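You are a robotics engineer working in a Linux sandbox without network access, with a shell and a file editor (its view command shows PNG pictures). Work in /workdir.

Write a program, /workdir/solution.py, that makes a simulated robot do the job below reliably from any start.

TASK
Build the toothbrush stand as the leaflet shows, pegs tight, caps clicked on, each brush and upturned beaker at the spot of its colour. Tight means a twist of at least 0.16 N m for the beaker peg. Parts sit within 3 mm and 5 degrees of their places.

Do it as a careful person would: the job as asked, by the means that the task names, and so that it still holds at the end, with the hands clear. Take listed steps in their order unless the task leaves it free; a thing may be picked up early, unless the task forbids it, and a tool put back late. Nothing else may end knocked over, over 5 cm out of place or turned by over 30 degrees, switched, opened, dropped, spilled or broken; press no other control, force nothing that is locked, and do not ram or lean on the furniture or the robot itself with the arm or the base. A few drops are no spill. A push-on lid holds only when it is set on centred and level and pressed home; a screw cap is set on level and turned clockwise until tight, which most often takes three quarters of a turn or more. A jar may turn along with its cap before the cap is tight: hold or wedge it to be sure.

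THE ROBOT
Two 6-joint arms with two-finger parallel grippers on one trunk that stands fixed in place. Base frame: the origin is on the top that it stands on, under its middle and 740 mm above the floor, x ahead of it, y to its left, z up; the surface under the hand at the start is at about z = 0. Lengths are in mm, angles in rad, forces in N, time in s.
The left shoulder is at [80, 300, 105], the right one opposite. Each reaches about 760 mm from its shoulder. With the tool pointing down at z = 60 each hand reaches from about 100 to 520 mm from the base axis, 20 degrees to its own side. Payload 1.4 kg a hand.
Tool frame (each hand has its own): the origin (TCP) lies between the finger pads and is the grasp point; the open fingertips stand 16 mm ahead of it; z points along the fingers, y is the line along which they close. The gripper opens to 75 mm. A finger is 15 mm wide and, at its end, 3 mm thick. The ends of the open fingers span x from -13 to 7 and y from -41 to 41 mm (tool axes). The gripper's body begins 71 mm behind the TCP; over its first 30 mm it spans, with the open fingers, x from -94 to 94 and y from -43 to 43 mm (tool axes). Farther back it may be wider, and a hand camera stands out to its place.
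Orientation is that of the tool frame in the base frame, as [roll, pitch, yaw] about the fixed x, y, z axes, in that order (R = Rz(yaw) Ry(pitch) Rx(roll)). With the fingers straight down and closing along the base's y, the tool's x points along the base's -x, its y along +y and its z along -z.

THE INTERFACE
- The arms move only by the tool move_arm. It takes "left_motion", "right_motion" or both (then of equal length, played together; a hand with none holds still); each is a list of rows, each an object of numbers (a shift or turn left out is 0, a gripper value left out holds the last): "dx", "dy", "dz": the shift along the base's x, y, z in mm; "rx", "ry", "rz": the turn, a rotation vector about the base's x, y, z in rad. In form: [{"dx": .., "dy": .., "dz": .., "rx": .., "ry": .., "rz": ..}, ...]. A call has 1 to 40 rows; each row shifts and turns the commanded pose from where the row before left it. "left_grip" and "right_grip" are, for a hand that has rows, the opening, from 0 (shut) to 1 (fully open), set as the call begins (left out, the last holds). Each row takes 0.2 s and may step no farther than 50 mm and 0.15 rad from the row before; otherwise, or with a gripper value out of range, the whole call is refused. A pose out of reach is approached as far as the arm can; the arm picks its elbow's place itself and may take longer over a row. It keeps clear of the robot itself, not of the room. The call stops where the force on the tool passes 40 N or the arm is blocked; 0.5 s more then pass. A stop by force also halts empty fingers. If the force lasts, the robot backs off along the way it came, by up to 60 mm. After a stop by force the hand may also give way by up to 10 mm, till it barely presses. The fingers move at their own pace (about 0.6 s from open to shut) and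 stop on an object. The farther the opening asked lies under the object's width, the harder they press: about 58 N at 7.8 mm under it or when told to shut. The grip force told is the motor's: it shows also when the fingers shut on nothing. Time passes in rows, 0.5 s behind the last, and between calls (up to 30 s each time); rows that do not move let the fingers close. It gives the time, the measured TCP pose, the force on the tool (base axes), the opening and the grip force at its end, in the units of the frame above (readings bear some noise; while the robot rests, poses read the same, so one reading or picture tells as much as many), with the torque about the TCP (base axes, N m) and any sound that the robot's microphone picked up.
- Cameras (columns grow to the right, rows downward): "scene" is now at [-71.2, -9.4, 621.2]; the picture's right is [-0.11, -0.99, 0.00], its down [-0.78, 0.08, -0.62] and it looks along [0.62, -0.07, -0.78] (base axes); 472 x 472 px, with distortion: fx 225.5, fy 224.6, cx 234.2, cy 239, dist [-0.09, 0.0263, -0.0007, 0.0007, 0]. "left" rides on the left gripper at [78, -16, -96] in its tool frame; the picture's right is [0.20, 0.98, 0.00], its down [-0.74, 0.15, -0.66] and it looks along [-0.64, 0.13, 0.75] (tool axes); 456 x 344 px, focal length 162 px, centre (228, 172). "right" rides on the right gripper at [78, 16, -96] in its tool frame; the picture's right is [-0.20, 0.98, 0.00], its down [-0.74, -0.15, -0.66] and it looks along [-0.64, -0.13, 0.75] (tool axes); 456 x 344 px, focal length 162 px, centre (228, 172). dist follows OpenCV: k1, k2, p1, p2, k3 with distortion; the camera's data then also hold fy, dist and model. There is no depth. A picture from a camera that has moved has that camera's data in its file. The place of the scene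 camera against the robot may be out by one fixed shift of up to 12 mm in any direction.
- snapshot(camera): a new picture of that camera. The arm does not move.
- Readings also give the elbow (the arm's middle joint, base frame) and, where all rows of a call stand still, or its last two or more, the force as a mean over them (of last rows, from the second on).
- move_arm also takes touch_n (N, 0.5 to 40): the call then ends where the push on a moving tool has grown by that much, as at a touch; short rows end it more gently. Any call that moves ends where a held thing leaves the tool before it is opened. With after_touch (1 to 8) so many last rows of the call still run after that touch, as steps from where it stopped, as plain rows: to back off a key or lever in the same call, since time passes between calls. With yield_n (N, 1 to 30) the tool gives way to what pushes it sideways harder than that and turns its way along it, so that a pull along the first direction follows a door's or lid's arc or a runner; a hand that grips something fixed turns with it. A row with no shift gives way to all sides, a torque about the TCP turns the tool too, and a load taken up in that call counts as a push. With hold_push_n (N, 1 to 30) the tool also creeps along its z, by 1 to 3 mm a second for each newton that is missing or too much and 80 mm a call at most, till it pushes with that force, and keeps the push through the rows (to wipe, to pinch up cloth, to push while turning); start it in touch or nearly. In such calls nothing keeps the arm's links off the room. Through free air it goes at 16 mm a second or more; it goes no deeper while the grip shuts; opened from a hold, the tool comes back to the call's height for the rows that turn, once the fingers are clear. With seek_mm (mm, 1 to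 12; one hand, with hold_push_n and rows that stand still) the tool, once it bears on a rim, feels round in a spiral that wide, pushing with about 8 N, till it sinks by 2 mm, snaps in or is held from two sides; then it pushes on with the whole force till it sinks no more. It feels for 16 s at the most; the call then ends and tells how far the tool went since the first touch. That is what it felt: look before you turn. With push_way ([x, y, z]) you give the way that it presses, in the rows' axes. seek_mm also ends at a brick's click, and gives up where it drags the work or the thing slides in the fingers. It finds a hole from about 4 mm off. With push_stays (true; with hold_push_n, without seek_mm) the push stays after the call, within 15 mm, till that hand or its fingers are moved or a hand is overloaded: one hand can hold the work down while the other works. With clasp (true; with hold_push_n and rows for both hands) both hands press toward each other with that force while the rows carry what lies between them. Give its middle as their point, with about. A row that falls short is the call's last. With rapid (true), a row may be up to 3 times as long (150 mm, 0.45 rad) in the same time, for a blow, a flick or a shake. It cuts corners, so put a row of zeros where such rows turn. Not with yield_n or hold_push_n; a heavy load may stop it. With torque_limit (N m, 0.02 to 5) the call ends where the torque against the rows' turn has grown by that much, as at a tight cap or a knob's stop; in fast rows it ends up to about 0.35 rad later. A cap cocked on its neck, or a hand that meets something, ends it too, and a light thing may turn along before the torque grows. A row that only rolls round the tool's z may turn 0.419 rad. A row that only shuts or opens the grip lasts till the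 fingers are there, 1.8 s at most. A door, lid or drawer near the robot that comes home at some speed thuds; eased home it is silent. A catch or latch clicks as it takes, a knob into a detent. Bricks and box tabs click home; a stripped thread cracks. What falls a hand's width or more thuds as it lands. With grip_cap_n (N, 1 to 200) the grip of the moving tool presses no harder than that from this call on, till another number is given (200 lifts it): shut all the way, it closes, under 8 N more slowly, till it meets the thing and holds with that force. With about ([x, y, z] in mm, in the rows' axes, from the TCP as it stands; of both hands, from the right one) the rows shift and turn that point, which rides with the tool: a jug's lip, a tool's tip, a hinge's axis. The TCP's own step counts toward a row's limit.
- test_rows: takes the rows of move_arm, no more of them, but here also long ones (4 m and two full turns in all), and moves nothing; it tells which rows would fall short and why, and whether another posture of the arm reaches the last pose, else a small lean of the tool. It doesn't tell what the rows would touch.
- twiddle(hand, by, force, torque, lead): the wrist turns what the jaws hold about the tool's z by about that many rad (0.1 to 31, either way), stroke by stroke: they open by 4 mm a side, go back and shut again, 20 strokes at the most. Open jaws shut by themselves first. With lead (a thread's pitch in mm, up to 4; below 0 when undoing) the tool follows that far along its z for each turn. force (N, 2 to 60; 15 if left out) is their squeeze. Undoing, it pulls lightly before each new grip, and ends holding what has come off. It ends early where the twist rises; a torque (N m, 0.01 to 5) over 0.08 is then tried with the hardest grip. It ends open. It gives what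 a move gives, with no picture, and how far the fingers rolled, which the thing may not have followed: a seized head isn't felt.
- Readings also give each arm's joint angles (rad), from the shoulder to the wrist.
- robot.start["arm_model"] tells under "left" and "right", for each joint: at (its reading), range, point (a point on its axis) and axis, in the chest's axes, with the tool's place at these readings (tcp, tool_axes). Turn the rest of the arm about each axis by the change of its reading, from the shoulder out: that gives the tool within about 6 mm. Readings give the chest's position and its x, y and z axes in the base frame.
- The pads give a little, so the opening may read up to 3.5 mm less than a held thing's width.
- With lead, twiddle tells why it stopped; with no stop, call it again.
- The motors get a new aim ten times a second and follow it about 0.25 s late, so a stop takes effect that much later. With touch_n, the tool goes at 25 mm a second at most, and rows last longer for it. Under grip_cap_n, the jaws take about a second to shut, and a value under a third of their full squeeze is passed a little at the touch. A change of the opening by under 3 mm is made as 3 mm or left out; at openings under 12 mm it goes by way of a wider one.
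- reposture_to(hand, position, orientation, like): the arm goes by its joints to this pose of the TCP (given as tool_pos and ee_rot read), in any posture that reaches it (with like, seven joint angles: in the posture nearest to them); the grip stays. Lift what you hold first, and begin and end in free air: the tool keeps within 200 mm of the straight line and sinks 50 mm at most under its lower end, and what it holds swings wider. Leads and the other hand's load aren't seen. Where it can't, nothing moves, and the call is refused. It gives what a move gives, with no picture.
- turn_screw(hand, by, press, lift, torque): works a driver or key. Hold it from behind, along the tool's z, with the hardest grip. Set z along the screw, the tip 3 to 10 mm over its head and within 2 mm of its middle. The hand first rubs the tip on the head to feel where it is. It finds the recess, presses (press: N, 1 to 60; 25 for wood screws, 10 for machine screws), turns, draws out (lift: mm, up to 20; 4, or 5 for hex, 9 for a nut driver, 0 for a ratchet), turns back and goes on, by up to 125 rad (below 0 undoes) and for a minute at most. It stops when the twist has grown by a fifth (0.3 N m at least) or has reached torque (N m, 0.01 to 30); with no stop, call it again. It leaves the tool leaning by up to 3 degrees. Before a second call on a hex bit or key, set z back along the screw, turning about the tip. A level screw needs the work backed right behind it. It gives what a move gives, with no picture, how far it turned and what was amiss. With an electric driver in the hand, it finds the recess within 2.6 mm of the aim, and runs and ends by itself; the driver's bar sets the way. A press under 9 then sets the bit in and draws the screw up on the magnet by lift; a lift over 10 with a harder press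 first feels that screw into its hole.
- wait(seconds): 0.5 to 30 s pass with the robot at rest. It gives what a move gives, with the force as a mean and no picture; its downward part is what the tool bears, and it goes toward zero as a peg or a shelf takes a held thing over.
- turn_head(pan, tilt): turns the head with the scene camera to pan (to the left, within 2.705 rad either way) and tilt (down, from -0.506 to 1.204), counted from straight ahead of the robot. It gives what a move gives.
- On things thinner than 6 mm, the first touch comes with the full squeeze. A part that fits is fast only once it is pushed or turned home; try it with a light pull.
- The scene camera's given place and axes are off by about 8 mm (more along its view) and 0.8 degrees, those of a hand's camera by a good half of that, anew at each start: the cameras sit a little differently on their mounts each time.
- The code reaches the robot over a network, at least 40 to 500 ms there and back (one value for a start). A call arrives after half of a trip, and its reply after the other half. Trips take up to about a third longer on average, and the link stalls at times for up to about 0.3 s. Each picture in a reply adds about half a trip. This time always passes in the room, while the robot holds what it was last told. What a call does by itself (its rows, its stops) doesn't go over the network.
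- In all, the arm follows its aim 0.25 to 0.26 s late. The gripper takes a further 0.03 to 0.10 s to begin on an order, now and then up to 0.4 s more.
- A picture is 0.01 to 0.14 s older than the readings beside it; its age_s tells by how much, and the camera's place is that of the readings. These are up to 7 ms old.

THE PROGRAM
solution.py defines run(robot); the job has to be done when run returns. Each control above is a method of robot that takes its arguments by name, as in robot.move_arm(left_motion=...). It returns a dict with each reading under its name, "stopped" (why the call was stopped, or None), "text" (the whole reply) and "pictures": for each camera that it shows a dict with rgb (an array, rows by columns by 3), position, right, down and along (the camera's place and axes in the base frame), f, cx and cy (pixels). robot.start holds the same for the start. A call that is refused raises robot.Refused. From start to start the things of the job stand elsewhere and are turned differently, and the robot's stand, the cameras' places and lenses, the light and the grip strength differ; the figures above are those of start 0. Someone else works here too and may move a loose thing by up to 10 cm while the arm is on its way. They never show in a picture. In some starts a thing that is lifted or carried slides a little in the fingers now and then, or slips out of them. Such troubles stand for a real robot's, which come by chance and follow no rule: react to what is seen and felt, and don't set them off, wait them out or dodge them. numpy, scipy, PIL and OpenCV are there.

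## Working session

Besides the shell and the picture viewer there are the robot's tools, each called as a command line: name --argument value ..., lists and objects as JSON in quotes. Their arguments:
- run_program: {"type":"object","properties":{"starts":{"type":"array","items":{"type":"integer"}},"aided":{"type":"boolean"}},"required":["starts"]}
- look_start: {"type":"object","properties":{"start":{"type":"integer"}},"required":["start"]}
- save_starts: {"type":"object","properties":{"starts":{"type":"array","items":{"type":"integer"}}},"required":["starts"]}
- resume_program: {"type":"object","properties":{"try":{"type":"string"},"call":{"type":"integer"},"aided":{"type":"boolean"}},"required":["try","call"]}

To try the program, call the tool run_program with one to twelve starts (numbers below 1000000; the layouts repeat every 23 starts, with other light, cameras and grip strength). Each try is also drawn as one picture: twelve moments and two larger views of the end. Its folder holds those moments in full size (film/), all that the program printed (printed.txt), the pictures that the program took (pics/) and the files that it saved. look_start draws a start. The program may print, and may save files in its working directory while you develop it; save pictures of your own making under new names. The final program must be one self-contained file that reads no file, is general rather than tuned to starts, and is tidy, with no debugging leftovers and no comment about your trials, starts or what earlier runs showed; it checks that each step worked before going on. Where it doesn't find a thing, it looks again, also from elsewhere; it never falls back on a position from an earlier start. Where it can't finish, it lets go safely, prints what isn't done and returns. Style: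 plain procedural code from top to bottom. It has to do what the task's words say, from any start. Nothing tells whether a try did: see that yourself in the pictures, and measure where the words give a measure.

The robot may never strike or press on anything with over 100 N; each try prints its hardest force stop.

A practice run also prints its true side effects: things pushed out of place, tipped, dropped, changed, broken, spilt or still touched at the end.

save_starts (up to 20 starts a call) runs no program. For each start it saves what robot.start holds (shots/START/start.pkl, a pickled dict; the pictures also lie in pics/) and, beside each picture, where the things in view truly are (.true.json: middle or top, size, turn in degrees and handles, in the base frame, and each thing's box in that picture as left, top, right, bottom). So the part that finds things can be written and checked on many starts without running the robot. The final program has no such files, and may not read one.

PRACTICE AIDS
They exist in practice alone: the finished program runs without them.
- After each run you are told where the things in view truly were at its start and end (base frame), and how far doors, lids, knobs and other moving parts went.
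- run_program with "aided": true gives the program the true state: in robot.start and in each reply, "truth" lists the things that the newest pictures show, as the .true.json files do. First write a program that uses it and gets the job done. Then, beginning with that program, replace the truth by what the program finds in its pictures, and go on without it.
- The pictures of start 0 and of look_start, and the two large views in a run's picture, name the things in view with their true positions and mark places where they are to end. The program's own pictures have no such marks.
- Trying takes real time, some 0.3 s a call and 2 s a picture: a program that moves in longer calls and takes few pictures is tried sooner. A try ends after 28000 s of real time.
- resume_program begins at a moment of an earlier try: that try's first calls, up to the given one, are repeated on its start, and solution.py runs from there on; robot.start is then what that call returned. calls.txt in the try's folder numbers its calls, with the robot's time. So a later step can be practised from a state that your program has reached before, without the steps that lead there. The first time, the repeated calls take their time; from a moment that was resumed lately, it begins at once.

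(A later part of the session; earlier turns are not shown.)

```bash
cd /workdir && cat src/d_filter.py src/e_vision.py
```

```text
# ---------------------------------------------------------------- what is known, and how well

world = Bag(robot=None, arms=[], things=[], fixed=[], frames=[], scene=None, covariance=np.zeros((0, 0)),
            table_colours={}, table=np.zeros((0, 2)), floor=0.0, unseen=None, spots=0)


def named(name):
    return [thing for thing in world.things if thing.name == name]


def add_unknowns(deviations):
    first = len(world.covariance)
    world.covariance = np.pad(world.covariance, (0, len(deviations)))
    slot = slice(first, first + len(deviations))
    world.covariance[slot, slot] = np.diag(np.square(deviations))
    return slot


def add_frame(pose, deviations, **more):
    frame = Bag(pose=pose, slot=add_unknowns(deviations), **more)
    world.frames.append(frame)
    return frame


def believe(frame, pose, root, support=None):
    """Starts a frame afresh at a pose, with the root of its covariance in its own axes, and maybe on a support."""
    frame.pose = pose
    world.covariance[frame.slot], world.covariance[:, frame.slot] = 0, 0
    if support:
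        link = adjoint(inv(pose) @ support.pose)
        world.covariance[frame.slot] = link @ world.covariance[support.slot]
        world.covariance[:, frame.slot] = world.covariance[:, support.slot] @ link.T
    loosen(frame, root)


def doubt_of(pose, sideways, upward, tilt, yaw, about=(0, 0, 0)):
    """The root of a covariance that is given in the parent's axes, about a point of the thing."""
    pivot = shift(*carry(pose, about))
    return adjoint(inv(pose) @ pivot) * [sideways, sideways, upward, tilt, tilt, yaw]


def loosen(frame, root):
    world.covariance[frame.slot, frame.slot] += root @ root.T


def let_wander(arm, travel):
    """The part of the joints' error that no model explains fades as they travel."""
    slot, kept = slice(arm.slot.start + 12, arm.slot.stop), 0.95 * np.exp(-2 * travel)
    arm.errors = arm.errors * np.repeat([1, 1, kept], 6)
    world.covariance[slot] *= kept
    world.covariance[:, slot] *= kept
    world.covariance[slot, slot] += np.diag(WANDER ** 2 * (1 - kept ** 2))


def attach(pose, slopes, frame):
    """Goes on from a pose to a frame fixed to it. The slopes tell how each unknown twists the result."""
    pose, slopes = pose @ frame.pose, slopes.copy()
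    if frame.slot:
        slopes[:, frame.slot] += adjoint(pose)
    return pose, slopes


def tool_with_slopes(arm, joints):
    _, slopes = attach(np.eye(4), np.zeros((6, len(world.covariance))), arm.base)
    frames = true_frames(arm, joints)
    screws = np.stack([adjoint(frames[k])[:, 3 + AXES[k]] for k in range(6)], 1)
    slopes[:, arm.slot] = np.c_[screws, screws * weights(joints), screws]
    return frames[6], slopes


def eye_of(view):
    if view.arm:
        return attach(*tool_with_slopes(view.arm, view.joints[view.arm.side]), view.arm.mount)
    return attach(view.given, np.zeros((6, len(world.covariance))), world.scene)


def place_of(thing, view):
    if thing.holder:
        return attach(*tool_with_slopes(thing.holder, view.joints[thing.holder.side]), thing)
    return attach(np.eye(4), np.zeros((6, len(world.covariance))), thing)


def expected(thing, view):
    """The thing's pose before the camera, and how each unknown twists it in its own axes."""
    (eye, eye_slopes), (place, slopes) = eye_of(view), place_of(thing, view)
    return inv(eye) @ place, adjoint(inv(place)) @ (slopes - eye_slopes)


def absorb(measure):
    """An iterated Kalman update. measure() gives the misfit and its slopes, both scaled by the noise."""
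    frames = [frame for frame in world.frames if frame.pose is not None]
    poses, errors = np.array([frame.pose for frame in frames]), [arm.errors for arm in world.arms]
    step = np.zeros(len(world.covariance))
    for _ in range(3):
        misfit, slopes = measure()
        cross = world.covariance @ slopes.T
        gain = cross @ inv(slopes @ cross + np.eye(len(misfit)))
        step = gain @ (slopes @ step - misfit)
        for frame, pose in zip(frames, poses @ twist([step[frame.slot] for frame in frames])):
            frame.pose = pose
        for arm, before in zip(world.arms, errors):
            arm.errors = before + step[arm.slot]
    world.covariance -= gain @ cross.T
    world.covariance = (world.covariance + world.covariance.T) / 2


def absorb_sighting(thing, view, sighting):
    def measure():
        pose, slopes = expected(thing, view)
        return sighting.weight @ (untwist(inv(sighting.pose) @ pose) - sighting.rest), sighting.weight @ slopes
    absorb(measure)


# ---------------------------------------------------------------- pictures

def view_of(camera, picture):
    """A picture with its lens, its colours against those of the table, and the robot as it then stood."""
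    arm = next((arm for arm in world.arms if arm.side == camera), None)
    rgb = np.asarray(picture["rgb"], np.float32)
    view = Bag(arm=arm, given=given_pose(picture), rgb=rgb, light=(rgb / 255) ** 2.2, maps={},
               focal=np.array([picture["f"], picture.get("fy", picture["f"])]),
               middle=np.array([picture["cx"], picture["cy"]]) - 0.5, lens=np.array(picture.get("dist", [0.0] * 5)))
    if arm:
        note_joints(arm, solve(arm.shoulder, view.given @ inv(arm.given_mount)))
    view.joints = {arm.side: arm.joints for arm in world.arms}
    view.hands = {arm.side: Bag(name="hand", paint="dark", solids=hand_solids(arm.gap), gap=arm.gap, holder=arm,
                                pose=np.eye(4), slot=None, coarse=3, loose=False) for arm in world.arms}
    logs = np.log(rgb + 4)
    colours = np.dstack([logs[..., 0] - logs[..., 2], logs[..., 1] - (logs[..., 0] + logs[..., 2]) / 2, logs.mean(2)])
    lit = colours[:150 if arm else None:2, ::2].reshape(-1, 3)
    lit = lit[lit[:, 2] > np.median(lit[:, 2]) - 0.6]
    bluest = lit[:, 0] < np.percentile(lit[:, 0], 8) + 0.08
    table, before = np.median(lit[bluest], 0), world.table_colours.get(camera)
    if before is not None and table[0] > before[0] + 0.06:
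        table = before
    world.table_colours[camera] = table
    view.colours = colours - table
    return view


def given_pose(picture):
    axes = Rotation.from_matrix(np.c_[picture["right"], picture["down"], picture["along"]])
    return pose_of(axes.as_matrix(), np.array(picture["position"], float))


def likeness(view, paint):
    """How much each pixel looks like a paint, from 0 to 1."""
    if paint not in view.maps:
        low, high = np.array(PAINTS[paint], np.float32).T
        outside = np.maximum(np.maximum(low - view.colours, view.colours - high), 0) / np.float32([0.05, 0.04, 0.13])
        view.maps[paint] = np.exp(-0.5 * (outside ** 2).sum(2))
    return view.maps[paint]


def distort(view, flat):
    k1, k2, p1, p2, k3 = view.lens
    if not k1:
        return flat
    square = np.minimum((flat ** 2).sum(-1, keepdims=True), 4)
    return (flat * (1 + square * (k1 + square * (k2 + square * k3)))
            + 2 * flat[..., :1] * flat[..., 1:] * [p1, p2] + (square + 2 * flat ** 2) * [p2, p1])


def pixels_of(view, points):
    return distort(view, points[..., :2] / np.maximum(points[..., 2:], 1)) * view.focal + view.middle


def rays_of(view, pixels):
    flat = wanted = (pixels - view.middle) / view.focal
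    for _ in range(6):
        flat = flat + wanted - distort(view, flat)
    return np.concatenate([flat, np.ones_like(flat[..., :1])], -1)


def lookup(image, pixels):
    return cv2.remap(image, pixels.astype(np.float32), None, cv2.INTER_LINEAR, borderMode=cv2.BORDER_REPLICATE)


def stage(view):
    """All known solids and the balls of the arms, in the camera's frame."""
    to_eye = inv(eye_of(view)[0])
    things = [thing for thing in world.things + world.fixed if thing.pose is not None]
    things += [view.hands[view.arm.side]] if view.arm else []
    tools = {arm.side: true_frames(arm, view.joints[arm.side])[6] for arm in world.arms}
    poses = [to_eye @ (tools[thing.holder.side] @ thing.pose if thing.holder else thing.pose) for thing in things]
    balls = [robot_balls(arm, view.joints[arm.side],
                         np.zeros((0, 4)) if arm is view.arm else hand_balls(arm, view.hands[arm.side].gap))
             for arm in world.arms]
    return Bag(things=list(zip(things, poses)), centres=carry(to_eye, np.concatenate([b[0] for b in balls])),
               radii=np.concatenate([b[1] for b in balls]))


def first_hits(things, rays):
    """For rays from the camera: the depth of the first solid they meet, and the number of its thing."""
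    depths, owners, ways = np.full(len(rays), np.inf), np.full(len(rays), -1), unit(rays)
    for number, (thing, pose) in enumerate(things):
        for solid in thing.solids:
            if solid.role == "mark":
                continue
            centre = carry(pose, solid.centre)
            along = ways @ centre
            near = np.flatnonzero((centre @ centre - along ** 2 < solid.radius ** 2) & (along > -solid.radius))
            if len(near):
                normals = solid.normals @ pose[:3, :3].T
                rates = rays[near] @ normals.T + 1e-12
                reach = (solid.offsets + normals @ pose[:3, 3]) / rates
                entry, leave = np.where(rates < 0, reach, -np.inf).max(1), np.where(rates > 0, reach, np.inf).min(1)
                hit = (entry < leave) & (entry > 0) & (entry < depths[near])
                depths[near[hit]], owners[near[hit]] = entry[hit], number
    return depths, owners


def behind_arms(scenery, points):
    ways = unit(points)
    along = ways @ scenery.centres.T
    crossed = (scenery.centres ** 2).sum(1) - along ** 2 < (scenery.radii + 3) ** 2
    return (crossed & (along > 0) & (along < norm(points, axis=1)[:, None])).any(1)


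def solid_edges(view, solid, pose):
    """Points on the outline and the creases of a solid: each with a neighbour along the edge and one on the face."""
    eye = -pose[:3, 3] @ pose[:3, :3]
    front = solid.normals @ eye > solid.offsets
    one, other = front[solid.edges[:, 2]], front[solid.edges[:, 3]]
    chosen = (one != other) | (one & other & solid.sharp & (solid.role == "body"))
    edges, crease = solid.edges[chosen], (one & other)[chosen]
    if not len(edges):
        return np.zeros((0, 10))
    starts, ends = solid.corners[edges[:, 0]], solid.corners[edges[:, 1]]
    lengths = norm(unit(starts - eye) - unit(ends - eye), axis=1) * view.focal[0] + 1e-9
    count = int(np.clip(lengths.sum() / 2.5, 16, 200))
    stations = (np.arange(count) + 0.5) * lengths.sum() / count
    k = np.searchsorted(np.cumsum(lengths), stations)
    share = ((np.cumsum(lengths)[k] - stations) / lengths[k])[:, None]
    points = starts[k] * share + ends[k] * (1 - share)
    faces = np.where(front[edges[k, 3]], edges[k, 3], edges[k, 2])
    return np.c_[points, points + 0.01 * unit(ends - starts)[k], points + 0.01 * unit(solid.middles[faces] - points),
                 crease[k]]


def visible_edges(view, scenery, thing, pose):
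    """The edges of a thing that the camera can see, with normals that point away from its paint."""
    solids = [solid for solid in thing.solids if solid.role != "blind"]
    found = [solid_edges(view, solid, pose) for solid in solids]
    mark = np.repeat([solid.role == "mark" for solid in solids], [len(rows) for rows in found])
    found = np.concatenate(found)
    crease, seen = found[:, 9] > 0, carry(pose, found[:, :9].reshape(-1, 3, 3))
    pixels, along, inward = np.moveaxis(pixels_of(view, seen), 1, 0)
    normals = unit((along - pixels)[:, ::-1] * [1, -1])
    normals *= (np.sign(((pixels - inward) * normals).sum(1)) * np.where(mark, -1, 1))[:, None]
    seen, size = seen[:, 0], np.array(view.rgb.shape[1::-1])
    k = np.flatnonzero((seen[:, 2] > 15) & (pixels > 3).all(1) & (pixels < size - 4).all(1))
    things = [(thing, pose)] + [entry for entry in scenery.things if entry[0] is not thing]
    beside = [rays_of(view, pixels[k] + side * normals[k]) for side in (2, -2)]
    depths, owners = (hits.reshape(3, -1) for hits in first_hits(things, np.concatenate([seen[k] / seen[k, 2:]] + beside)))
    alike = np.array([other.paint == thing.paint for other, _ in things] + [False])[owners[1]]
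    hidden = (depths[0] < seen[k, 2] - 1) | ((depths[1:] < seen[k, 2] - 3) & (owners[1:] > 0)).any(0)
    k = k[~hidden & ~(alike & ~crease[k] & ~mark[k]) & ~behind_arms(scenery, seen[k])]
    return Bag(points=found[k, :3], pixels=pixels[k], normals=normals[k], crease=crease[k], mark=mark[k],
               share=len(k) / max(len(found), 1))


def edge_slopes(view, edges, pose):
    """How far each edge moves along its normal, in pixels, with each component of a twist of the thing."""
    seen = carry(pose, edges.points)
    across = edges.normals * view.focal / seen[:, 2:]
    pull = np.c_[across, -(across * seen[:, :2]).sum(1) / seen[:, 2]] @ pose[:3, :3]
    return np.c_[pull, np.cross(edges.points, pull)]


def match_edges(view, paint, edges, reach):
    """How far along each normal the picture has an edge with the paint behind it, and whether it has one."""
    steps = np.arange(-reach - 2.5, reach + 2.6, 0.5)
    line = edges.pixels[:, None] + steps[:, None] * edges.normals[:, None]
    sideways = (edges.normals[:, ::-1] * [0.7, -0.7])[:, None]
    light = sum(lookup(view.light, line + k * sideways) for k in (-1, 0, 1)) / 3
    painted = lookup(likeness(view, paint), line)
    change = norm(np.gradient(light, axis=1), axis=2)
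    contrast = norm(np.gradient(light ** 0.45, axis=1), axis=2)
    inner = slice(5, -5)
    peaks = (contrast[:, inner] >= contrast[:, 4:-6]) & (contrast[:, inner] >= contrast[:, 6:-4])
    before, after = np.maximum(painted[:, 1:-9], painted[:, 3:-7]), painted[:, 9:-1]
    scores = peaks * np.minimum(contrast[:, inner], 0.05) * before * np.where(edges.crease[:, None], 1, 1 - 0.7 * after)
    best = (scores * np.exp(-0.5 * (steps[inner] / reach) ** 2)).argmax(1)
    rows = np.arange(len(best))
    window = change[rows[:, None], best[:, None] + np.arange(2, 9)]
    window = np.maximum(window - 0.3 * window.max(1, keepdims=True), 1e-9)
    return steps[best + 5] + window @ np.arange(-1.5, 1.6, 0.5) / window.sum(1), scores[rows, best] > 0.005


def rough_fit(view, scenery, thing, pose, root):
    """Draws poses from what is known and keeps closing in on those that best enclose the thing's paint."""
    mean, spread = np.zeros(6), 1.3 * np.eye(6)
    for _ in range(7):
        edges = visible_edges(view, scenery, thing, pose @ twist(root @ mean))
        k = np.flatnonzero(~edges.crease)
        if len(k) < 8:
            break
        reach = np.sqrt(((edge_slopes(view, edges, pose) @ root @ spread) ** 2).sum(1).mean())
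        if reach < 1:
            break
        k, blur = k[::1 + len(k) // 90], np.clip(reach / 2, 1, 5)
        painted = cv2.GaussianBlur(likeness(view, thing.paint), (0, 0), blur)
        draws = mean + RANDOM.normal(size=(300, 6)) @ spread.T
        pixels = pixels_of(view, carry(pose @ twist(draws @ root.T), edges.points[k]))
        step = (blur + 0.5) * edges.normals[k]
        scores = (lookup(painted, pixels - step) - lookup(painted, pixels + step)).mean(1) - 0.002 * (draws ** 2).sum(1)
        best = draws[np.argsort(-scores)[:30]]
        mean, spread = best.mean(0), np.linalg.cholesky(np.cov(best.T) + 0.1 * spread @ spread.T)
    return mean


def fit(view, scenery, thing, pose, root):
    """Fits a thing's edges to the picture, from a pose before the camera and the root of its covariance."""
    guess = rough_fit(view, scenery, thing, pose, root)
    for reach in (4, 3, 2, 1.5):
        fitted = pose @ twist(root @ guess)
        edges = visible_edges(view, scenery, thing, fitted)
        if (~edges.crease).sum() < 8:
            return None
        offsets, found = match_edges(view, thing.paint, edges, reach)
        slopes = edge_slopes(view, edges, fitted)
        noise, rates, start = max(reach / 5, 0.35) * np.where(edges.crease, 1.5, 1), slopes @ root, guess
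        misses = offsets
        for scale in (4, 2, 1, 1):
            trust = found / noise ** 2 / (1 + (misses / noise / scale) ** 2)
            guess = np.linalg.solve(rates.T * trust @ rates + np.eye(6), rates.T * trust @ (offsets + rates @ start))
            misses = offsets - rates @ (guess - start)
    good = (found & (np.abs(misses) < 0.8))[~edges.crease]
    information = slopes.T * trust @ slopes + 1e-6 * np.eye(6) / MODEL_ERROR ** 2
    alone = np.linalg.solve(information, slopes.T * trust @ offsets)
    weight = np.linalg.cholesky(inv(inv(information) + np.diag((thing.coarse + 2 * (not view.arm)) * MODEL_ERROR) ** 2)).T
    return Bag(pose=fitted, weight=weight, rest=alone, quality=good.mean(), count=good.sum(), share=edges.share,
               surprise=norm(guess), best=pose @ twist(root @ guess), edges=edges, offsets=offsets, found=found)
```

```bash
cd /workdir && cat src/f_find.py src/g_plan.py src/h_move.py
```

```text
# ---------------------------------------------------------------- finding things and keeping track of them

def root_of(covariance):
    values, vectors = np.linalg.eigh(covariance)
    return vectors * np.sqrt(np.maximum(values, 0))


def convincing(sighting):
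    return sighting is not None and sighting.quality > 0.6 and sighting.count >= 10 and sighting.surprise < 6


def play_of(thing):
    """The root of the covariance of a slip in the fingers or of a nudge."""
    if thing.holder:
        return adjoint(inv(thing.pose)) * [4, 0.3, 4, 0.02, 0.12, 0.02]
    return doubt_of(thing.pose, 4, 0.5, 0.02, 0.08 * (thing.kind.symmetry < 24 or thing.pose[2, 2] < 0.9), thing.points.mean(0))


def track(thing, view):
    """Looks for a thing where it is expected. True if seen, False if it is not there, None if it is out of sight."""
    pose, slopes = expected(thing, view)
    scenery = stage(view)
    edges = visible_edges(view, scenery, thing, pose)
    if (~edges.crease).sum() < 11:
        return None
    covariance = slopes @ world.covariance @ slopes.T + np.diag(2 * thing.coarse * MODEL_ERROR) ** 2
    sighting = fit(view, scenery, thing, pose, root_of(covariance))
    if thing.loose and view.arm and not (convincing(sighting) and sighting.surprise < 4 and sighting.quality > 0.8):
        play = play_of(thing)
        shifted = fit(view, scenery, thing, pose, root_of(covariance + play @ play.T))
        if convincing(shifted) and (not convincing(sighting) or shifted.quality > sighting.quality + 0.1
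                                    or sighting.surprise > shifted.surprise + 4):
            print("    shifted", thing.name, untwist(inv(pose) @ shifted.best).round(2))  # dev
            loosen(thing, play)
            sighting = shifted
    thing.sighting = sighting
    if not convincing(sighting):
        return False
    absorb_sighting(thing, view, sighting)
    return True


def unexplained(view, scenery):
    """The pixels that show neither the robot nor a known thing."""
    height, width = view.rgb.shape[:2]
    grid = np.stack(np.meshgrid(np.arange(1, width, 3), np.arange(1, height, 3)), -1)
    rays = rays_of(view, grid.reshape(-1, 2))
    covered = (first_hits(scenery.things, rays)[1] >= 0) | behind_arms(scenery, 2000 * rays)
    covered = cv2.resize(covered.reshape(grid.shape[:2]).astype(np.uint8), None, fx=3, fy=3, interpolation=cv2.INTER_NEAREST)
    return np.pad(cv2.dilate(covered, np.ones((5, 5))) == 0, (0, 2), "edge")[:height, :width]


def on_level(view, pixels, height):
    """Where the rays through pixels come down to a height; far away if they do not."""
    eye = eye_of(view)[0]
    ways = rays_of(view, pixels) @ eye[:3, :3].T
    return eye[:3, 3] + ways * (eye[2, 3] - height) / np.maximum(-ways[..., 2:], 1e-3)


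def guesses(thing, view, free, rests):
    """For each patch of a thing's paint and each way it can rest, the poses on the table that fill the patch best."""
    to_eye, size = inv(eye_of(view)[0]), np.sort(np.ptp(thing.points, axis=0))
    mask = cv2.morphologyEx(((likeness(view, thing.paint) > 0.5) & free).astype(np.uint8), cv2.MORPH_OPEN, np.ones((2, 2)))
    mask = binary_fill_holes(cv2.morphologyEx(mask, cv2.MORPH_CLOSE, np.ones((3, 3))))
    evidence = np.pad(np.float32(np.where(mask, 1, -1 * free))[1:-1, 1:-1], 1)
    _, _, stats, middles = cv2.connectedComponentsWithStats(mask.astype(np.uint8))
    yaws = np.arange(72) * PI / 36
    for area, middle in zip(stats[1:, 4], middles[1:]):
        for rest in rests:
            points = carry(rest, thing.points)
            centre = points.mean(0)
            spot = on_level(view, middle, centre[2])
            if not over_table(spot) or not 0.12 < area * (carry(to_eye, spot)[2] / view.focal[0]) ** 2 / size[1:].prod() < 4:
                continue
            slides = RANDOM.normal(size=(2, 80, 72)) * size[2] * np.linspace(0, 0.2, 80)[:, None]
            poses = shift(spot[0] + slides[0], spot[1] + slides[1]) @ turn(Z, yaws) @ shift(*-centre[:2])
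            spokes = (points - centre)[::1 + len(points) // 40]
            inner, outer = (lookup(evidence, pixels_of(view, carry(to_eye @ poses.reshape(-1, 4, 4), centre + scale * spokes)))
                            .reshape(80, 72, -1) for scale in (0.85, 1.2))
            scores = np.where(inner.mean(2) > 0.1, inner.mean(2) - 0.3 * (outer > 0.5).mean(2), -np.inf)
            period = 2 * PI / (thing.kind.symmetry if rest[2, 2] > 0.9 else 1)
            for _ in range(3):
                k = np.unravel_index(scores.argmax(), scores.shape)
                if scores[k] > -np.inf:
                    yield poses[k] @ rest
                scores[:, np.abs((yaws - yaws[k[1]] + period / 2) % period - period / 2) < 0.5] = -np.inf


def map_table(view):
    """Adds what a picture shows of the table top to its known outline."""
    mask = cv2.erode((likeness(view, "table") > 0.6).astype(np.uint8), np.ones((3, 3)))
    _, labels, stats, _ = cv2.connectedComponentsWithStats(mask)
    rows, columns = np.nonzero(np.isin(labels, np.flatnonzero(stats[:, 4] > 1500)) & (mask > 0))
    points = on_level(view, np.c_[columns, rows][::7], 0)[:, :2]
    points = np.r_[world.table, points[norm(points, axis=1) < 1200]].astype(np.float32)
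    world.table = cv2.convexHull(points)[:, 0]


def over_table(point, margin=-10):
    """Whether a point is on the table and about within reach."""
    return cv2.pointPolygonTest(world.table, (float(point[0]), float(point[1])), True) > margin \
        and min(norm(point[:2] - arm.shoulder[:2, 3]) for arm in world.arms) < 720


def try_guesses(thing, view, poses, fixture=None):
    """Puts a thing at the pose that the picture bears out best, if it bears out any."""
    scenery, to_eye, results = stage(view), inv(eye_of(view)[0]), []
    middle, size = thing.points.mean(0), np.ptp(thing.points, axis=0).max()
    for pose in poses:
        root = doubt_of(pose, 1, 0.5, 0.03, 0.1) if fixture else doubt_of(pose, 3 + size / 20, thing.coarse, 0.015, 0.1, middle)
        eye_slopes = adjoint(inv(pose)) @ eye_of(view)[1]
        if not fixture:
            root = root_of(root @ root.T + eye_slopes @ world.covariance @ eye_slopes.T)
        sighting = fit(view, scenery, thing, to_eye @ pose, root)
        if convincing(sighting) and sighting.share > 0.25:
            results.append((sighting.count * sighting.quality ** 3, inv(to_eye) @ sighting.best, pose, sighting))
    if not results:
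        return False
    _, pose, guess, thing.sighting = max(results, key=lambda result: result[0])
    if fixture:
        believe(thing, guess, doubt_of(guess, 0.8, 0.3, 0.02, 0.15 if thing.name == "brush" else 0.02), fixture)
    else:
        level = shift(*carry(pose, middle)[:2]) @ turn(Z, untwist(pose @ inv(guess))[5]) @ shift(*-carry(guess, middle)[:2]) @ guess
        believe(thing, level, doubt_of(level, 30, 0.2, 0.002, 0.3 * (thing.kind.symmetry < 24 or level[2, 2] < 0.9), middle))
    absorb_sighting(thing, view, thing.sighting)
    return True


# ---------------------------------------------------------------- keeping clear

LEVERS = np.array([400, 400, 350, 230, 170, 110])
SIGHT = 40.0
NOTHING = np.zeros((0, 3))


def other_arm(arm):
    return next(other for other in world.arms if other is not arm)


def distances(points, thing):
    """How far points are at least from a thing."""
    local = (points - thing.pose[:3, 3]) @ thing.pose[:3, :3]
    return np.min([(local @ solid.normals.T - solid.offsets).max(1) for solid in thing.solids if solid.role != "mark"], 0)


def obstacles():
    """The things that stand about, and the room over a fixture whose parts have not all been seen yet."""
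    things = [thing for thing in world.things + world.fixed if thing.pose is not None and not thing.holder]
    for name, (holder, holes, depth) in FIXTURES.items():
        fixture = named(holder)[0]
        if fixture.pose is not None and any(thing.pose is None and not thing.handled for thing in named(name)):
            height = depth + KINDS[name].points[:, 2].max()
            things.append(Bag(pose=fixture.pose, solids=[box(0, 0, 0, height, 2 * holes[-1] + 30, 40)]))
    return things


def clearance(arm, joints, gap, load=NOTHING, ignoring=None):
    """The least distance of the arm and its load from everything else, up to SIGHT. Large parts count as padded."""
    joints = np.asarray(joints)
    centres, radii = robot_balls(arm, joints, np.r_[hand_balls(arm, gap), np.c_[load, np.full(len(load), 2)]])
    radii[:len(LINK_BALLS + HAND_BALLS + CAMERA_BALLS)] += 4
    points, sizes = centres.reshape(-1, 3), np.tile(radii, len(joints))
    beyond_wrist = np.tile(np.arange(len(radii)) >= len(LINK_BALLS), len(joints))
    room = np.minimum(points[:, 2] - sizes - world.floor * beyond_wrist, SIGHT)
    for thing in obstacles():
        if thing is ignoring:
            continue
        corners = carry(thing.pose, np.concatenate([solid.corners for solid in thing.solids]))
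        near = np.flatnonzero(points[:, 2] - sizes < corners[:, 2].max() + SIGHT)
        for axis in (X, Y):
            near = near[np.abs(points[near, axis] - (corners[:, axis].max() + corners[:, axis].min()) / 2)
                        < np.ptp(corners[:, axis]) / 2 + sizes[near] + SIGHT]
        if thing is arm.pedestal:
            near = near[beyond_wrist[near]]
        room[near] = np.minimum(room[near], distances(points[near], thing) - sizes[near])
    other = other_arm(arm)
    far_centres, far_radii = robot_balls(other, other.rest, hand_balls(other, FULL_GAP))
    near = np.flatnonzero(((points > far_centres.min(0) - 150) & (points < far_centres.max(0) + 150)).all(1))
    if len(near):
        room[near] = np.minimum(room[near], (cdist(points[near], far_centres) - far_radii).min(1) - sizes[near] - 10)
    room, hand = room.reshape(len(joints), -1), slice(len(LINK_BALLS), None)
    for k in range(5):
        room[:, hand] = np.minimum(room[:, hand], norm(centres[:, hand] - centres[:, k:k + 1], axis=2) - radii[hand] - radii[k])
    return room.min(1)


def load_of(arm):
    return carry(arm.held.pose, arm.held.points) if arm.held else NOTHING


def travel(one, other):
    return norm((one - other) * LEVERS, axis=-1)


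def route(arm, goal, gap, margin=20):
    """Joint waypoints from where the arm is to the goal, or None: the shortest clear way through random postures."""
    ends, load = np.array([arm.joints, goal]), load_of(arm)
    at_ends = clearance(arm, ends, gap, load)

    def clear(joints):
        needed = np.minimum(margin, (at_ends - 1.5 + 0.2 * np.maximum(travel(joints[:, None], ends) - 10, 0)).min(1))
        return clearance(arm, joints, gap, load) >= needed

    for count, spread in ((0, 0), (150, 0.15), (300, 0.3), (400, 0.5), (500, 0.8)):
        nodes = ends[0] + np.clip(RANDOM.uniform(-0.3, 1.3, (count, 1)), 0, 1) * (ends[1] - ends[0])
        nodes = np.clip(nodes + spread * (RANDOM.normal(size=(count, 6)) * [0.7, 0.7, 0.7, 1, 1, 1.5] - [0, 0.5, 0.5, 0, 0, 0]),
                        LOWEST, HIGHEST)
        nodes = np.r_[ends, nodes[clear(nodes)]] if count else ends
        costs, checked = travel(nodes[:, None], nodes) + 40, set()
        for _ in range(120):
            before = dijkstra(costs, indices=1, return_predecessors=True)[1]
            if before[0] < 0:
                break
            way = [0]
            while way[-1] != 1:
                way.append(before[way[-1]])
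            for a, b in zip(way, way[1:]):
                if (a, b) not in checked and not clear(np.linspace(nodes[a], nodes[b], 2 + int(costs[a, b] / 14))).all():
                    costs[a, b] = costs[b, a] = 0
                    break
                checked.add((a, b))
            else:
                return nodes[way]
    return None


# ---------------------------------------------------------------- moving

class Setback(Exception):
    """A step did not go as it should."""


def pose_in(reply, side):
    return pose_of(Rotation.from_euler("xyz", reply[side + "_ee_rot"]).as_matrix(), np.array(reply[side + "_tool_pos"]))


def note_joints(arm, reading):
    """The motors' readings run ahead of the links by the backlash, on the side that they pull to."""
    joints = reading - BACKLASH * np.clip(2 * (arm.aim - reading) / FRICTION, -1, 1)
    let_wander(arm, norm(joints - arm.joints))
    arm.joints = joints


def note(arm, reply):
    arm.reply, arm.gap = reply, reply[arm.side + "_finger_gap"]
    tool = pose_in(reply, arm.side)
    if reply["stopped"]:
        arm.command = tool
    arm.aim = solve(arm.shoulder, arm.command)
    note_joints(arm, solve(arm.shoulder, tool))


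def take_command(arm):
    """Makes the commanded pose a known one again, after a call that shifted it by itself."""
    arm.command = chain(arm.shoulder, np.clip(arm.joints + arm.lag.mean(0), LOWEST, HIGHEST))[6]
    note(arm, world.robot.reposture_to(hand=arm.side, position=arm.command[:3, 3].tolist(),
                                       orientation=Rotation.from_matrix(arm.command[:3, :3]).as_euler("xyz").tolist()))


def send(arm, aims, gap=None, **options):
    """Commands joint angles, one row each unless it is too long. True if the call ran to its end."""
    rows = []
    for pose in chain(arm.shoulder, np.array(aims))[6]:
        last = rows[-1][1] if rows else arm.command
        step = np.r_[pose[:3, 3] - last[:3, 3], untwist(pose @ inv(last))[3:]]
        count = 1 + int(max(norm(step[:3]) / 49, norm(step[3:]) / 0.148))
        for k in range(1, count + 1):
            reached = pose_of(twist(step * k / count)[:3, :3] @ last[:3, :3], last[:3, 3] + step[:3] * k / count)
            rows.append((dict(zip(("dx", "dy", "dz", "rx", "ry", "rz"), (step / count).tolist())), reached))
    if gap is not None:
        options[arm.side + "_grip"] = float(np.clip(gap / FULL_GAP, 0, 1))
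    for first in range(0, len(rows), 40):
        options[arm.side + "_motion"] = [row for row, _ in rows[first:first + 40]]
        arm.command = rows[first:first + 40][-1][1]
        reply = world.robot.move_arm(**options)
        note(arm, reply)
        if "out of reach" in reply["text"]:
            take_command(arm)
        if reply["stopped"] or "out of reach" in reply["text"]:
            return False
    return True


def glide(arm, path, gap=None, free=True, **options):
    """Follows joint angles, each joint aimed ahead by what friction holds it back. In free air that lag is learnt."""
    start, aims, aim, anchor = arm.joints, [], arm.aim, arm.joints
    ways = np.zeros(6)
    for joints in path:
        moving = np.abs(joints - anchor) * LEVERS > 0.12
        ways = np.where(moving, np.sign(joints - anchor), ways)
        anchor = np.where(moving, joints, anchor)
        aim = np.where(moving, joints + np.where(ways > 0, arm.lag[1], arm.lag[0]), aim)
        aims.append(np.clip(aim, LOWEST - 0.058, HIGHEST + 0.058))
    done = send(arm, aims + aims[-1:] * 2, gap, **options)
    if done and free:
        lag = arm.aim - arm.joints
        slid = np.abs(arm.joints - start) > 0.001
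        for side, way in enumerate((-1, 1)):
            learnt = np.where(slid, lag, way * np.maximum(way * lag, way * arm.lag[side]) + way * 0.05 * FRICTION)
            arm.lag[side] = np.where(ways == way, way * np.clip(way * learnt, 0, 3 * FRICTION), arm.lag[side])
    return done


def go(arm, goal, gap=None):
    """Takes the arm round all known things to a posture; the other arm makes way first."""
    park(other_arm(arm))
    way = route(arm, goal, arm.gap if gap is None else gap)
    if way is None:
        raise Setback("no clear way for the %s arm" % arm.side)
    arm.parked = False
    if not glide(arm, np.concatenate([np.linspace(a, b, 3 + int(travel(a, b) / 45))[1:] for a, b in zip(way, way[1:])]), gap):
        raise Setback("the %s arm was stopped on its way" % arm.side)


def park(arm):
    if not arm.parked:
        go(arm, arm.rest)
        arm.parked = True


def line(arm, goal, pace=6.0):
    """Joint angles along the straight way from the tool's pose to another."""
    start = tool_now(arm)
    step = np.r_[goal[:3, 3] - start[:3, 3], untwist(goal @ inv(start))[3:]]
    count = 1 + int(max(norm(step[:3]), 150 * norm(step[3:])) / pace)
    steps = np.arange(1, count + 1)[:, None] / count * step
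    path = joints_for(arm, pose_of(twist(steps)[:, :3, :3] @ start[:3, :3], start[:3, 3] + steps[:, :3]))
    if np.isnan(path).any():
        raise Setback("out of the %s arm's reach" % arm.side)
    return path


def slide(arm, goal, pace=6.0, gap=None, **options):
    return glide(arm, line(arm, goal, pace), gap, **options)


def settle(arm, goal, points, within):
    """Corrects the tool's pose until the given points of it are near enough to where the goal has them."""
    for _ in range(6):
        miss = norm(carry(tool_now(arm), points) - carry(goal, points), axis=1).max()
        print("    settle %.2f" % miss, ((joints_for(arm, goal) - arm.joints) * 1e3).round(1))  # dev
        if miss < within:
            return True
        if not slide(arm, goal):
            return False
    return False
```

```bash
cd /workdir && cat src/i_survey.py src/j_grasp.py
```

```text
# ---------------------------------------------------------------- looking round

def middle_of(thing):
    return carry(thing.pose, thing.points.mean(0))


def find(thing, view):
    """Looks for a thing in a picture: in the holes of its fixture if it starts in one, else on the table."""
    if thing.name in FIXTURES and not thing.handled:
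        name, holes, depth = FIXTURES[thing.name]
        fixture, foot = named(name)[0], named("foot")[0]
        if fixture.pose is None or not view.arm or norm(fixture.pose[:3, 3] - eye_of(view)[0][:3, 3]) > 420:
            return False
        taken = [other.pose[:2, 3] for other in named(thing.name) if other.pose is not None]
        poses = [pose_of(foot.pose[:3, :3], carry(fixture.pose, [x, 0, depth])) for x in holes]
        return try_guesses(thing, view, [pose for pose in poses if all(norm(pose[:2, 3] - at) > 15 for at in taken)], fixture)
    poses = guesses(thing, view, unexplained(view, stage(view)), thing.kind.rests[:None if thing.handled else 1])
    return try_guesses(thing, view, [pose for pose in poses if thing.name != "leaflet" or pose[:2, Y] @ pose[:2, 3] > 0])


def find_again(thing, view):
    """A thing that is not where it was may have been moved; it stays on the map unless it turns up elsewhere."""
    pose, thing.pose = thing.pose, None
    if find(thing, view):
        print("    moved", thing.name, carry(pose, thing.points.mean(0)).round(), middle_of(thing).round())  # dev
        return True
    thing.pose = pose
    return False


def read_spots(view):
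    """Adds up how much each spot on the foot looks like each paint."""
    seen = carry(expected(named("foot")[0], view)[0], SPOTS)
    pixels, scenery = pixels_of(view, seen), stage(view)
    free = (first_hits(scenery.things, seen)[0] > 0.99) & ~behind_arms(scenery, seen) \
        & (pixels > 3).all(1) & (pixels < np.array(view.rgb.shape[1::-1]) - 4).all(1)
    world.spots = world.spots + np.array([lookup(likeness(view, paint), pixels[None])[0] * free for paint in SPOT_PAINTS])


def study(view, first=()):
    """Learns what a picture has to tell: tracks the known things and looks for the missing ones."""
    eye, seen = eye_of(view)[0][:3, 3], {}
    known = [thing for thing in world.things if thing.pose is not None and not thing.holder and not any(thing is t for t in first)]
    for thing in list(first) + sorted(known, key=lambda thing: (thing.name != "foot", norm(middle_of(thing) - eye))):
        if not view.arm or thing.holder or norm(middle_of(thing) - eye) < 520 or any(thing is t for t in first):
            seen[id(thing)] = track(thing, view)
    if seen.get(id(named("foot")[0])):
        read_spots(view)
    for thing in world.things:
        if seen.get(id(thing)) is False and thing.loose and not thing.holder and thing.place is None \
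                and not (thing.sighting and thing.sighting.quality > 0.45):
            seen[id(thing)] = find_again(thing, view)
    missing = [thing for thing in world.things if thing.pose is None]
    for thing in missing:
        seen[id(thing)] = find(thing, view)
    if missing:
        pixels = pixels_of(view, carry(inv(eye_of(view)[0]), world.unseen))
        bare = cv2.erode(np.pad(likeness(view, "table")[2:-2, 2:-2], 2), np.ones((5, 5)))
        world.unseen = world.unseen[(lookup(bare, pixels[None])[0] < 0.4) | (norm(world.unseen - eye, axis=1) > 1000)] \
            if len(world.unseen) else world.unseen
    print("  look", view.arm.side if view.arm else "scene", " ".join("%s%s%s" % (t.name[:4], "" if seen[id(t)] else "!", "%d/%d" % (t.sighting.quality * 10, t.sighting.surprise) if t.sighting else "") for t in world.things if seen.get(id(t)) is not None and t.pose is not None))  # dev
    return [seen[id(thing)] for thing in first]


def snap(camera):
    return view_of(camera, world.robot.snapshot(camera=camera)["pictures"][camera])


def lookouts(arm, targets, distance):
    """Clear postures from which the hand's camera sees one of the targets, ahead of the fingers."""
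    count = 500
    targets = np.array(targets)[RANDOM.integers(len(targets), size=count)]
    outward = np.arctan2(*(targets - arm.shoulder[:3, 3]).T[1::-1]) + RANDOM.normal(0, 0.6, count)
    tools = shift(*targets.T) @ turn(Z, outward) @ turn(Y, PI - RANDOM.uniform(-0.1, 1.0, count)) \
        @ turn(Z, RANDOM.uniform(-1.4, 1.4, count)) @ shift(0, 0, 96 - distance * RANDOM.uniform(0.85, 1.25, count))
    joints = joints_for(arm, tools, 0, 0)
    joints = joints[~np.isnan(joints[:, 0])]
    return joints[clearance(arm, joints, FULL_GAP) > 30] if len(joints) else joints


def in_view(arm, joints, points):
    """Which points lie in the free part of the hand camera's picture, unless something hides them."""
    to_eye = inv(true_frames(arm, joints)[6] @ arm.mount.pose)
    x, y, z = carry(to_eye, points).T
    inside = (np.abs(x) < 1.25 * z) & (y > -z) & (y < -0.2 * z) & (z < 480)
    things = [(thing, to_eye @ thing.pose) for thing in world.things + world.fixed if thing.pose is not None and not thing.holder]
    inside[inside] = first_hits(things, np.c_[x, y, z][inside])[0] > 1 - 25 / z[inside]
    return inside


def calibrate(arm, count):
    """Views the foot from postures as unlike as can be, which shows the arm's errors."""
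    foot, done = named("foot")[0], []
    for _ in range(count):
        options = lookouts(arm, carry(foot.pose, [(x, 0, FOOT_TOP) for x in (-90, 0, 90)]), 290)
        if not len(options):
            return
        novelty = cdist(options * [2, 2, 2, 2, 2, 1], done).min(1) if done else -travel(options, arm.joints)
        for joints in options[np.argsort(-novelty)][:30]:
            if in_view(arm, joints, foot.points[foot.points[:, 2] > 10] @ foot.pose[:3, :3].T + foot.pose[:3, 3]).mean() > 0.55:
                go(arm, joints)
                study(snap(arm.side))
                done.append(joints * [2, 2, 2, 2, 2, 1])
                break


def table_points():
    grid = np.stack(np.meshgrid(np.arange(-300, 800, 30), np.arange(-800, 801, 30), 0), -1).reshape(-1, 3).astype(float)
    return np.array([point for point in grid if over_table(point)])


def explore(wanted):
    """Looks at the parts of the table not yet seen bare, until the wanted things are found."""
    for _ in range(14):
        if all(thing.pose is not None for thing in wanted):
            return
        known = [thing for thing in world.things + world.fixed if thing.pose is not None and not thing.holder]
        world.unseen = world.unseen[np.min([distances(world.unseen + [0, 0, 5], thing) for thing in known], 0) > 15]
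        if len(world.unseen) < 5:
            world.unseen = table_points()
        worth = np.exp(-(norm(world.unseen - world.interest, axis=1) / 400) ** 2)
        options = [(worth @ in_view(arm, joints, world.unseen), arm, joints) for arm in world.arms
                   for joints in lookouts(arm, RANDOM.choice(world.unseen, 50, p=worth / worth.sum()), 330)[:40]]
        if options:
            _, arm, joints = max(options, key=lambda option: option[0])
            go(arm, joints)
            study(snap(arm.side))
            world.unseen = world.unseen[~in_view(arm, arm.joints, world.unseen)]
            study(snap("scene"))
    if any(thing.pose is None for thing in wanted):
        raise Setback("could not find: " + ", ".join(thing.name for thing in wanted if thing.pose is None))


def rise(arm):
    """Lifts the hand straight up from where it starts, leaning it outward as far as the wrist needs."""
    tool = tool_now(arm)
    path = joints_for(arm, shift(z=np.linspace(15, max(235 - tool[2, 3], 15), 8)) @ tool, lean=0.9)
    if not np.isnan(path[0, 0]):
        glide(arm, path[~np.isnan(path[:, 0])], FULL_GAP)
    arm.rest = arm.joints


def choose_rest(arm):
    """A folded posture, swung out of the other arm's way if there is room."""
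    swings = np.arange(-1.0, 1.3, 0.1)
    options = np.array([[-arm.sign * swing, -0.45, 1.5, 1.25, 0, 0] for swing in swings])
    arm.rest = options[np.argmax(clearance(arm, options, FULL_GAP) - 8 * np.abs(swings - 0.5))]


def survey():
    pictures, foot = world.robot.start["pictures"], named("foot")[0]
    for arm in world.arms:
        view = view_of(arm.side, pictures[arm.side])
        track(view.hands[arm.side], view)
    view = view_of("scene", pictures["scene"])
    map_table(view)
    world.unseen = table_points()
    study(view)
    for arm in world.arms:
        rise(arm)
    view = snap("scene")
    map_table(view)
    study(view)
    if foot.pose is None:
        raise Setback("could not find the foot")
    back = carry(inv(foot.pose), np.c_[world.table, 0 * world.table[:, 0]])[:, 1].max()
    print("back", back)  # dev
    world.fixed.append(Bag(name="wall", paint=None, holder=None, pose=foot.pose,
                           solids=[box(0, back + 50, 0, 900, 2000, 100), box(0, back - 55, 0, 220, 2000, 110)]))
    world.floor, world.interest = 130, foot.pose[:3, 3]
    for arm in world.arms:
        choose_rest(arm)
        go(arm, arm.rest)
        arm.parked = True
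    study(snap("scene"))
    for arm in world.arms:
        calibrate(arm, 5)
        study(snap("scene"))
    explore(world.things)
    world.floor = 0
    anchor = foot.pose

    def measure():
        slopes = np.zeros((6, len(world.covariance)))
        slopes[:, foot.slot] = np.diag(10 / MODEL_ERROR)
        return untwist(inv(anchor) @ foot.pose) * 10 / MODEL_ERROR, slopes
    absorb(measure)


# ---------------------------------------------------------------- choosing grasps

def grasps_of(kind):
    """All ways to hold a kind of thing, by hold and tilt, and by the turn about its z."""
    if kind.grasps is None:
        x, z, width, reach, tilt = np.array([hold + (tilt,) for hold in kind.holds for tilt in np.arange(-24, 24) * PI / 24]).T
        poses = turn(Z, np.arange(kind.turns) * 2 * PI / kind.turns) \
            @ (shift(x, 0, z) @ turn(Y, tilt) @ turn(X, PI) @ shift(z=-reach))[:, None]
        points = carry(inv(poses), kind.points)
        ahead, across, depth = np.moveaxis(points, -1, 0)
        cuts = np.array(FINGER_CUTS)[::-1]
        between = (depth < 16) & (ahead < 10) & (ahead > np.interp(depth, cuts[:, 0], cuts[:, 2]) - 2)
        balls = np.array(HAND_BALLS + CAMERA_BALLS + [(x, -y, z, r) for x, y, z, r in CAMERA_BALLS])
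        fits = ((np.abs(across) * between).max(2) < width[:, None] / 2 + 1.5) \
            & ((norm(points[..., None, :] - balls[:, :3], axis=-1) - balls[:, 3]).min((2, 3)) > 4)
        kind.grasps = Bag(poses=poses, tilt=tilt, width=width, back=np.maximum(28 - (depth * between).min(2), 40),
                          cost=np.where(fits, np.abs(x)[:, None] / 100, np.inf))
    return kind.grasps


def assess(arm, thing, pose, joint):
    """The cost of each grasp for taking a thing from a pose or leaving it there."""
    grasps = grasps_of(thing.kind)
    tools = pose @ grasps.poses
    tilt = grasps.tilt[:, None]
    allowed = (tools[..., 2, 2] < -0.2) & (tilt > joint.tilts[0] - 0.01) & (tilt < joint.tilts[1] + 0.01)
    costs = np.where(allowed, grasps.cost + joint.care * np.abs(tilt), np.inf)
    k = np.nonzero(costs < np.inf)
    stations = [shift(z=height) @ tools[k] for height in (0, 8, joint.lift / 2, joint.lift)] \
        + [tools[k] @ shift(z=-share * grasps.back[k]) for share in (0.5, 1)]
    joints = joints_for(arm, np.array(stations), -LEEWAY, np.array([0, 0, 0.03, 0.1, 0.1, 0.2])[:, None])
    reached = ~np.isnan(joints).any((0, 2))
    costs[k] += np.where(reached, 0.5 * (1 + tools[k][:, 2, 2]) + 0.3 * joints[0, :, 4] ** 2 + 0.05 * joints[0, :, 5] ** 2, np.inf)
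    if reached.any():
        room = clearance(arm, joints[:, reached].reshape(-1, 6), grasps.width[0] + 2 * thing.kind.spare, ignoring=thing).reshape(6, -1)
        costs[k[0][reached], k[1][reached]] += np.where(room.min(0) > 0.5, (2 / (np.maximum(room, 0) + 1)).sum(0), np.inf)
    return costs


def site(thing, pose, joint, blocked=()):
    """A pose of a thing with the costs of both arms. Grasps that its symmetry makes alike count as their best one."""
    costs = np.array([assess(arm, thing, pose, joint) for arm in world.arms])
    for k in blocked:
        costs[k] += 3
    costs = costs.reshape(2, costs.shape[1], thing.kind.symmetry, -1)
    return Bag(pose=pose, joint=joint, costs=costs.min(2), copies=costs.argmin(2))


def stopovers(thing, count):
    """Where a thing could be set down to be gripped anew: at random on bare table, or a brush in the rack."""
    others = [other for other in obstacles() if other is not thing]
    if thing.name == "brush":
        _, holes, depth = FIXTURES["brush"]
        for pose in named("rack")[0].pose @ shift(np.array(holes), 0, depth):
            if all(norm(other.pose[:3, 3] - pose[:3, 3]) > 15 for other in named("brush") if other.pose is not None):
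                yield from ((pose @ turn(Z, yaw), JOINTS["rack"]) for yaw in np.arange(8) * PI / 4)
    points = table_points()
    points = points[np.min([distances(points + [0, 0, 5], other) for other in others], 0) > 50]
    nearness = np.exp(-(norm(points - named("foot")[0].pose[:3, 3], axis=1) / 220) ** 2)
    for point in RANDOM.choice(points, count, p=nearness / nearness.sum()):
        rest = thing.kind.rests[RANDOM.integers(len(thing.kind.rests))]
        pose = shift(*point) @ turn(Z, RANDOM.uniform(-PI, PI)) @ shift(*-carry(rest, thing.points).mean(0)[:2]) @ rest
        outline = carry(pose, thing.points)
        if min(distances(outline, other).min() for other in others) > 25 and all(over_table(p, 60) for p in outline[::10]):
            yield pose, JOINTS["table"]


def plan(thing, place, count):
    """The first move on the cheapest way to a place on the foot, with stopovers unless count is 0; or None."""
    sites = [site(thing, thing.pose, thing.joint, thing.missed), site(thing, named("foot")[0].pose @ place, JOINTS[thing.name])]
    if not all((entry.costs < np.inf).any() for entry in sites):
        return None
    sites += [site(thing, *stop) for stop in thing.stops + (list(stopovers(thing, count)) if count else [])]
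    table = np.array([entry.costs.ravel() for entry in sites])
    moves = np.array([(row + table).min(1) for row in table]) + 5
    totals, onward = dijkstra(np.where(moves < np.inf, moves, 0), indices=1, return_predecessors=True)
    if totals[0] == np.inf:
        return None
    start, end, later = sites[0], sites[onward[0]], onward[onward[0]]
    k = np.unravel_index((start.costs + end.costs).argmin(), start.costs.shape)
    grasps, period = grasps_of(thing.kind), start.costs.shape[2]
    which = (k[1], start.copies[k] * period + k[2])
    return Bag(thing=thing, arm=world.arms[k[0]], key=(k[0],) + which, grasp=grasps.poses[which], back=grasps.back[which],
               width=grasps.width[k[1]], opening=grasps.width[k[1]] + 2 * thing.kind.spare, tilt=grasps.tilt[k[1]],
               goal=end.pose @ turn(Z, (end.copies[k] - start.copies[k]) * 2 * PI / thing.kind.symmetry), joint=end.joint,
               place=place if end is sites[1] else None, cost=totals[0],
               stops=[(sites[later].pose, sites[later].joint)] if later > 1 else [])


def choose(tasks):
    """The best next move for any of some things with their places."""
    for count in (0, 60, 150, 300):
        moves = []
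        for thing, place in tasks:
            moves += filter(None, [plan(thing, place, count)])
            if moves and count:
                break
        if moves:
            return min(moves, key=lambda move: move.cost)
    raise Setback("no way to take the %s to its place" % tasks[0][0].name)
```

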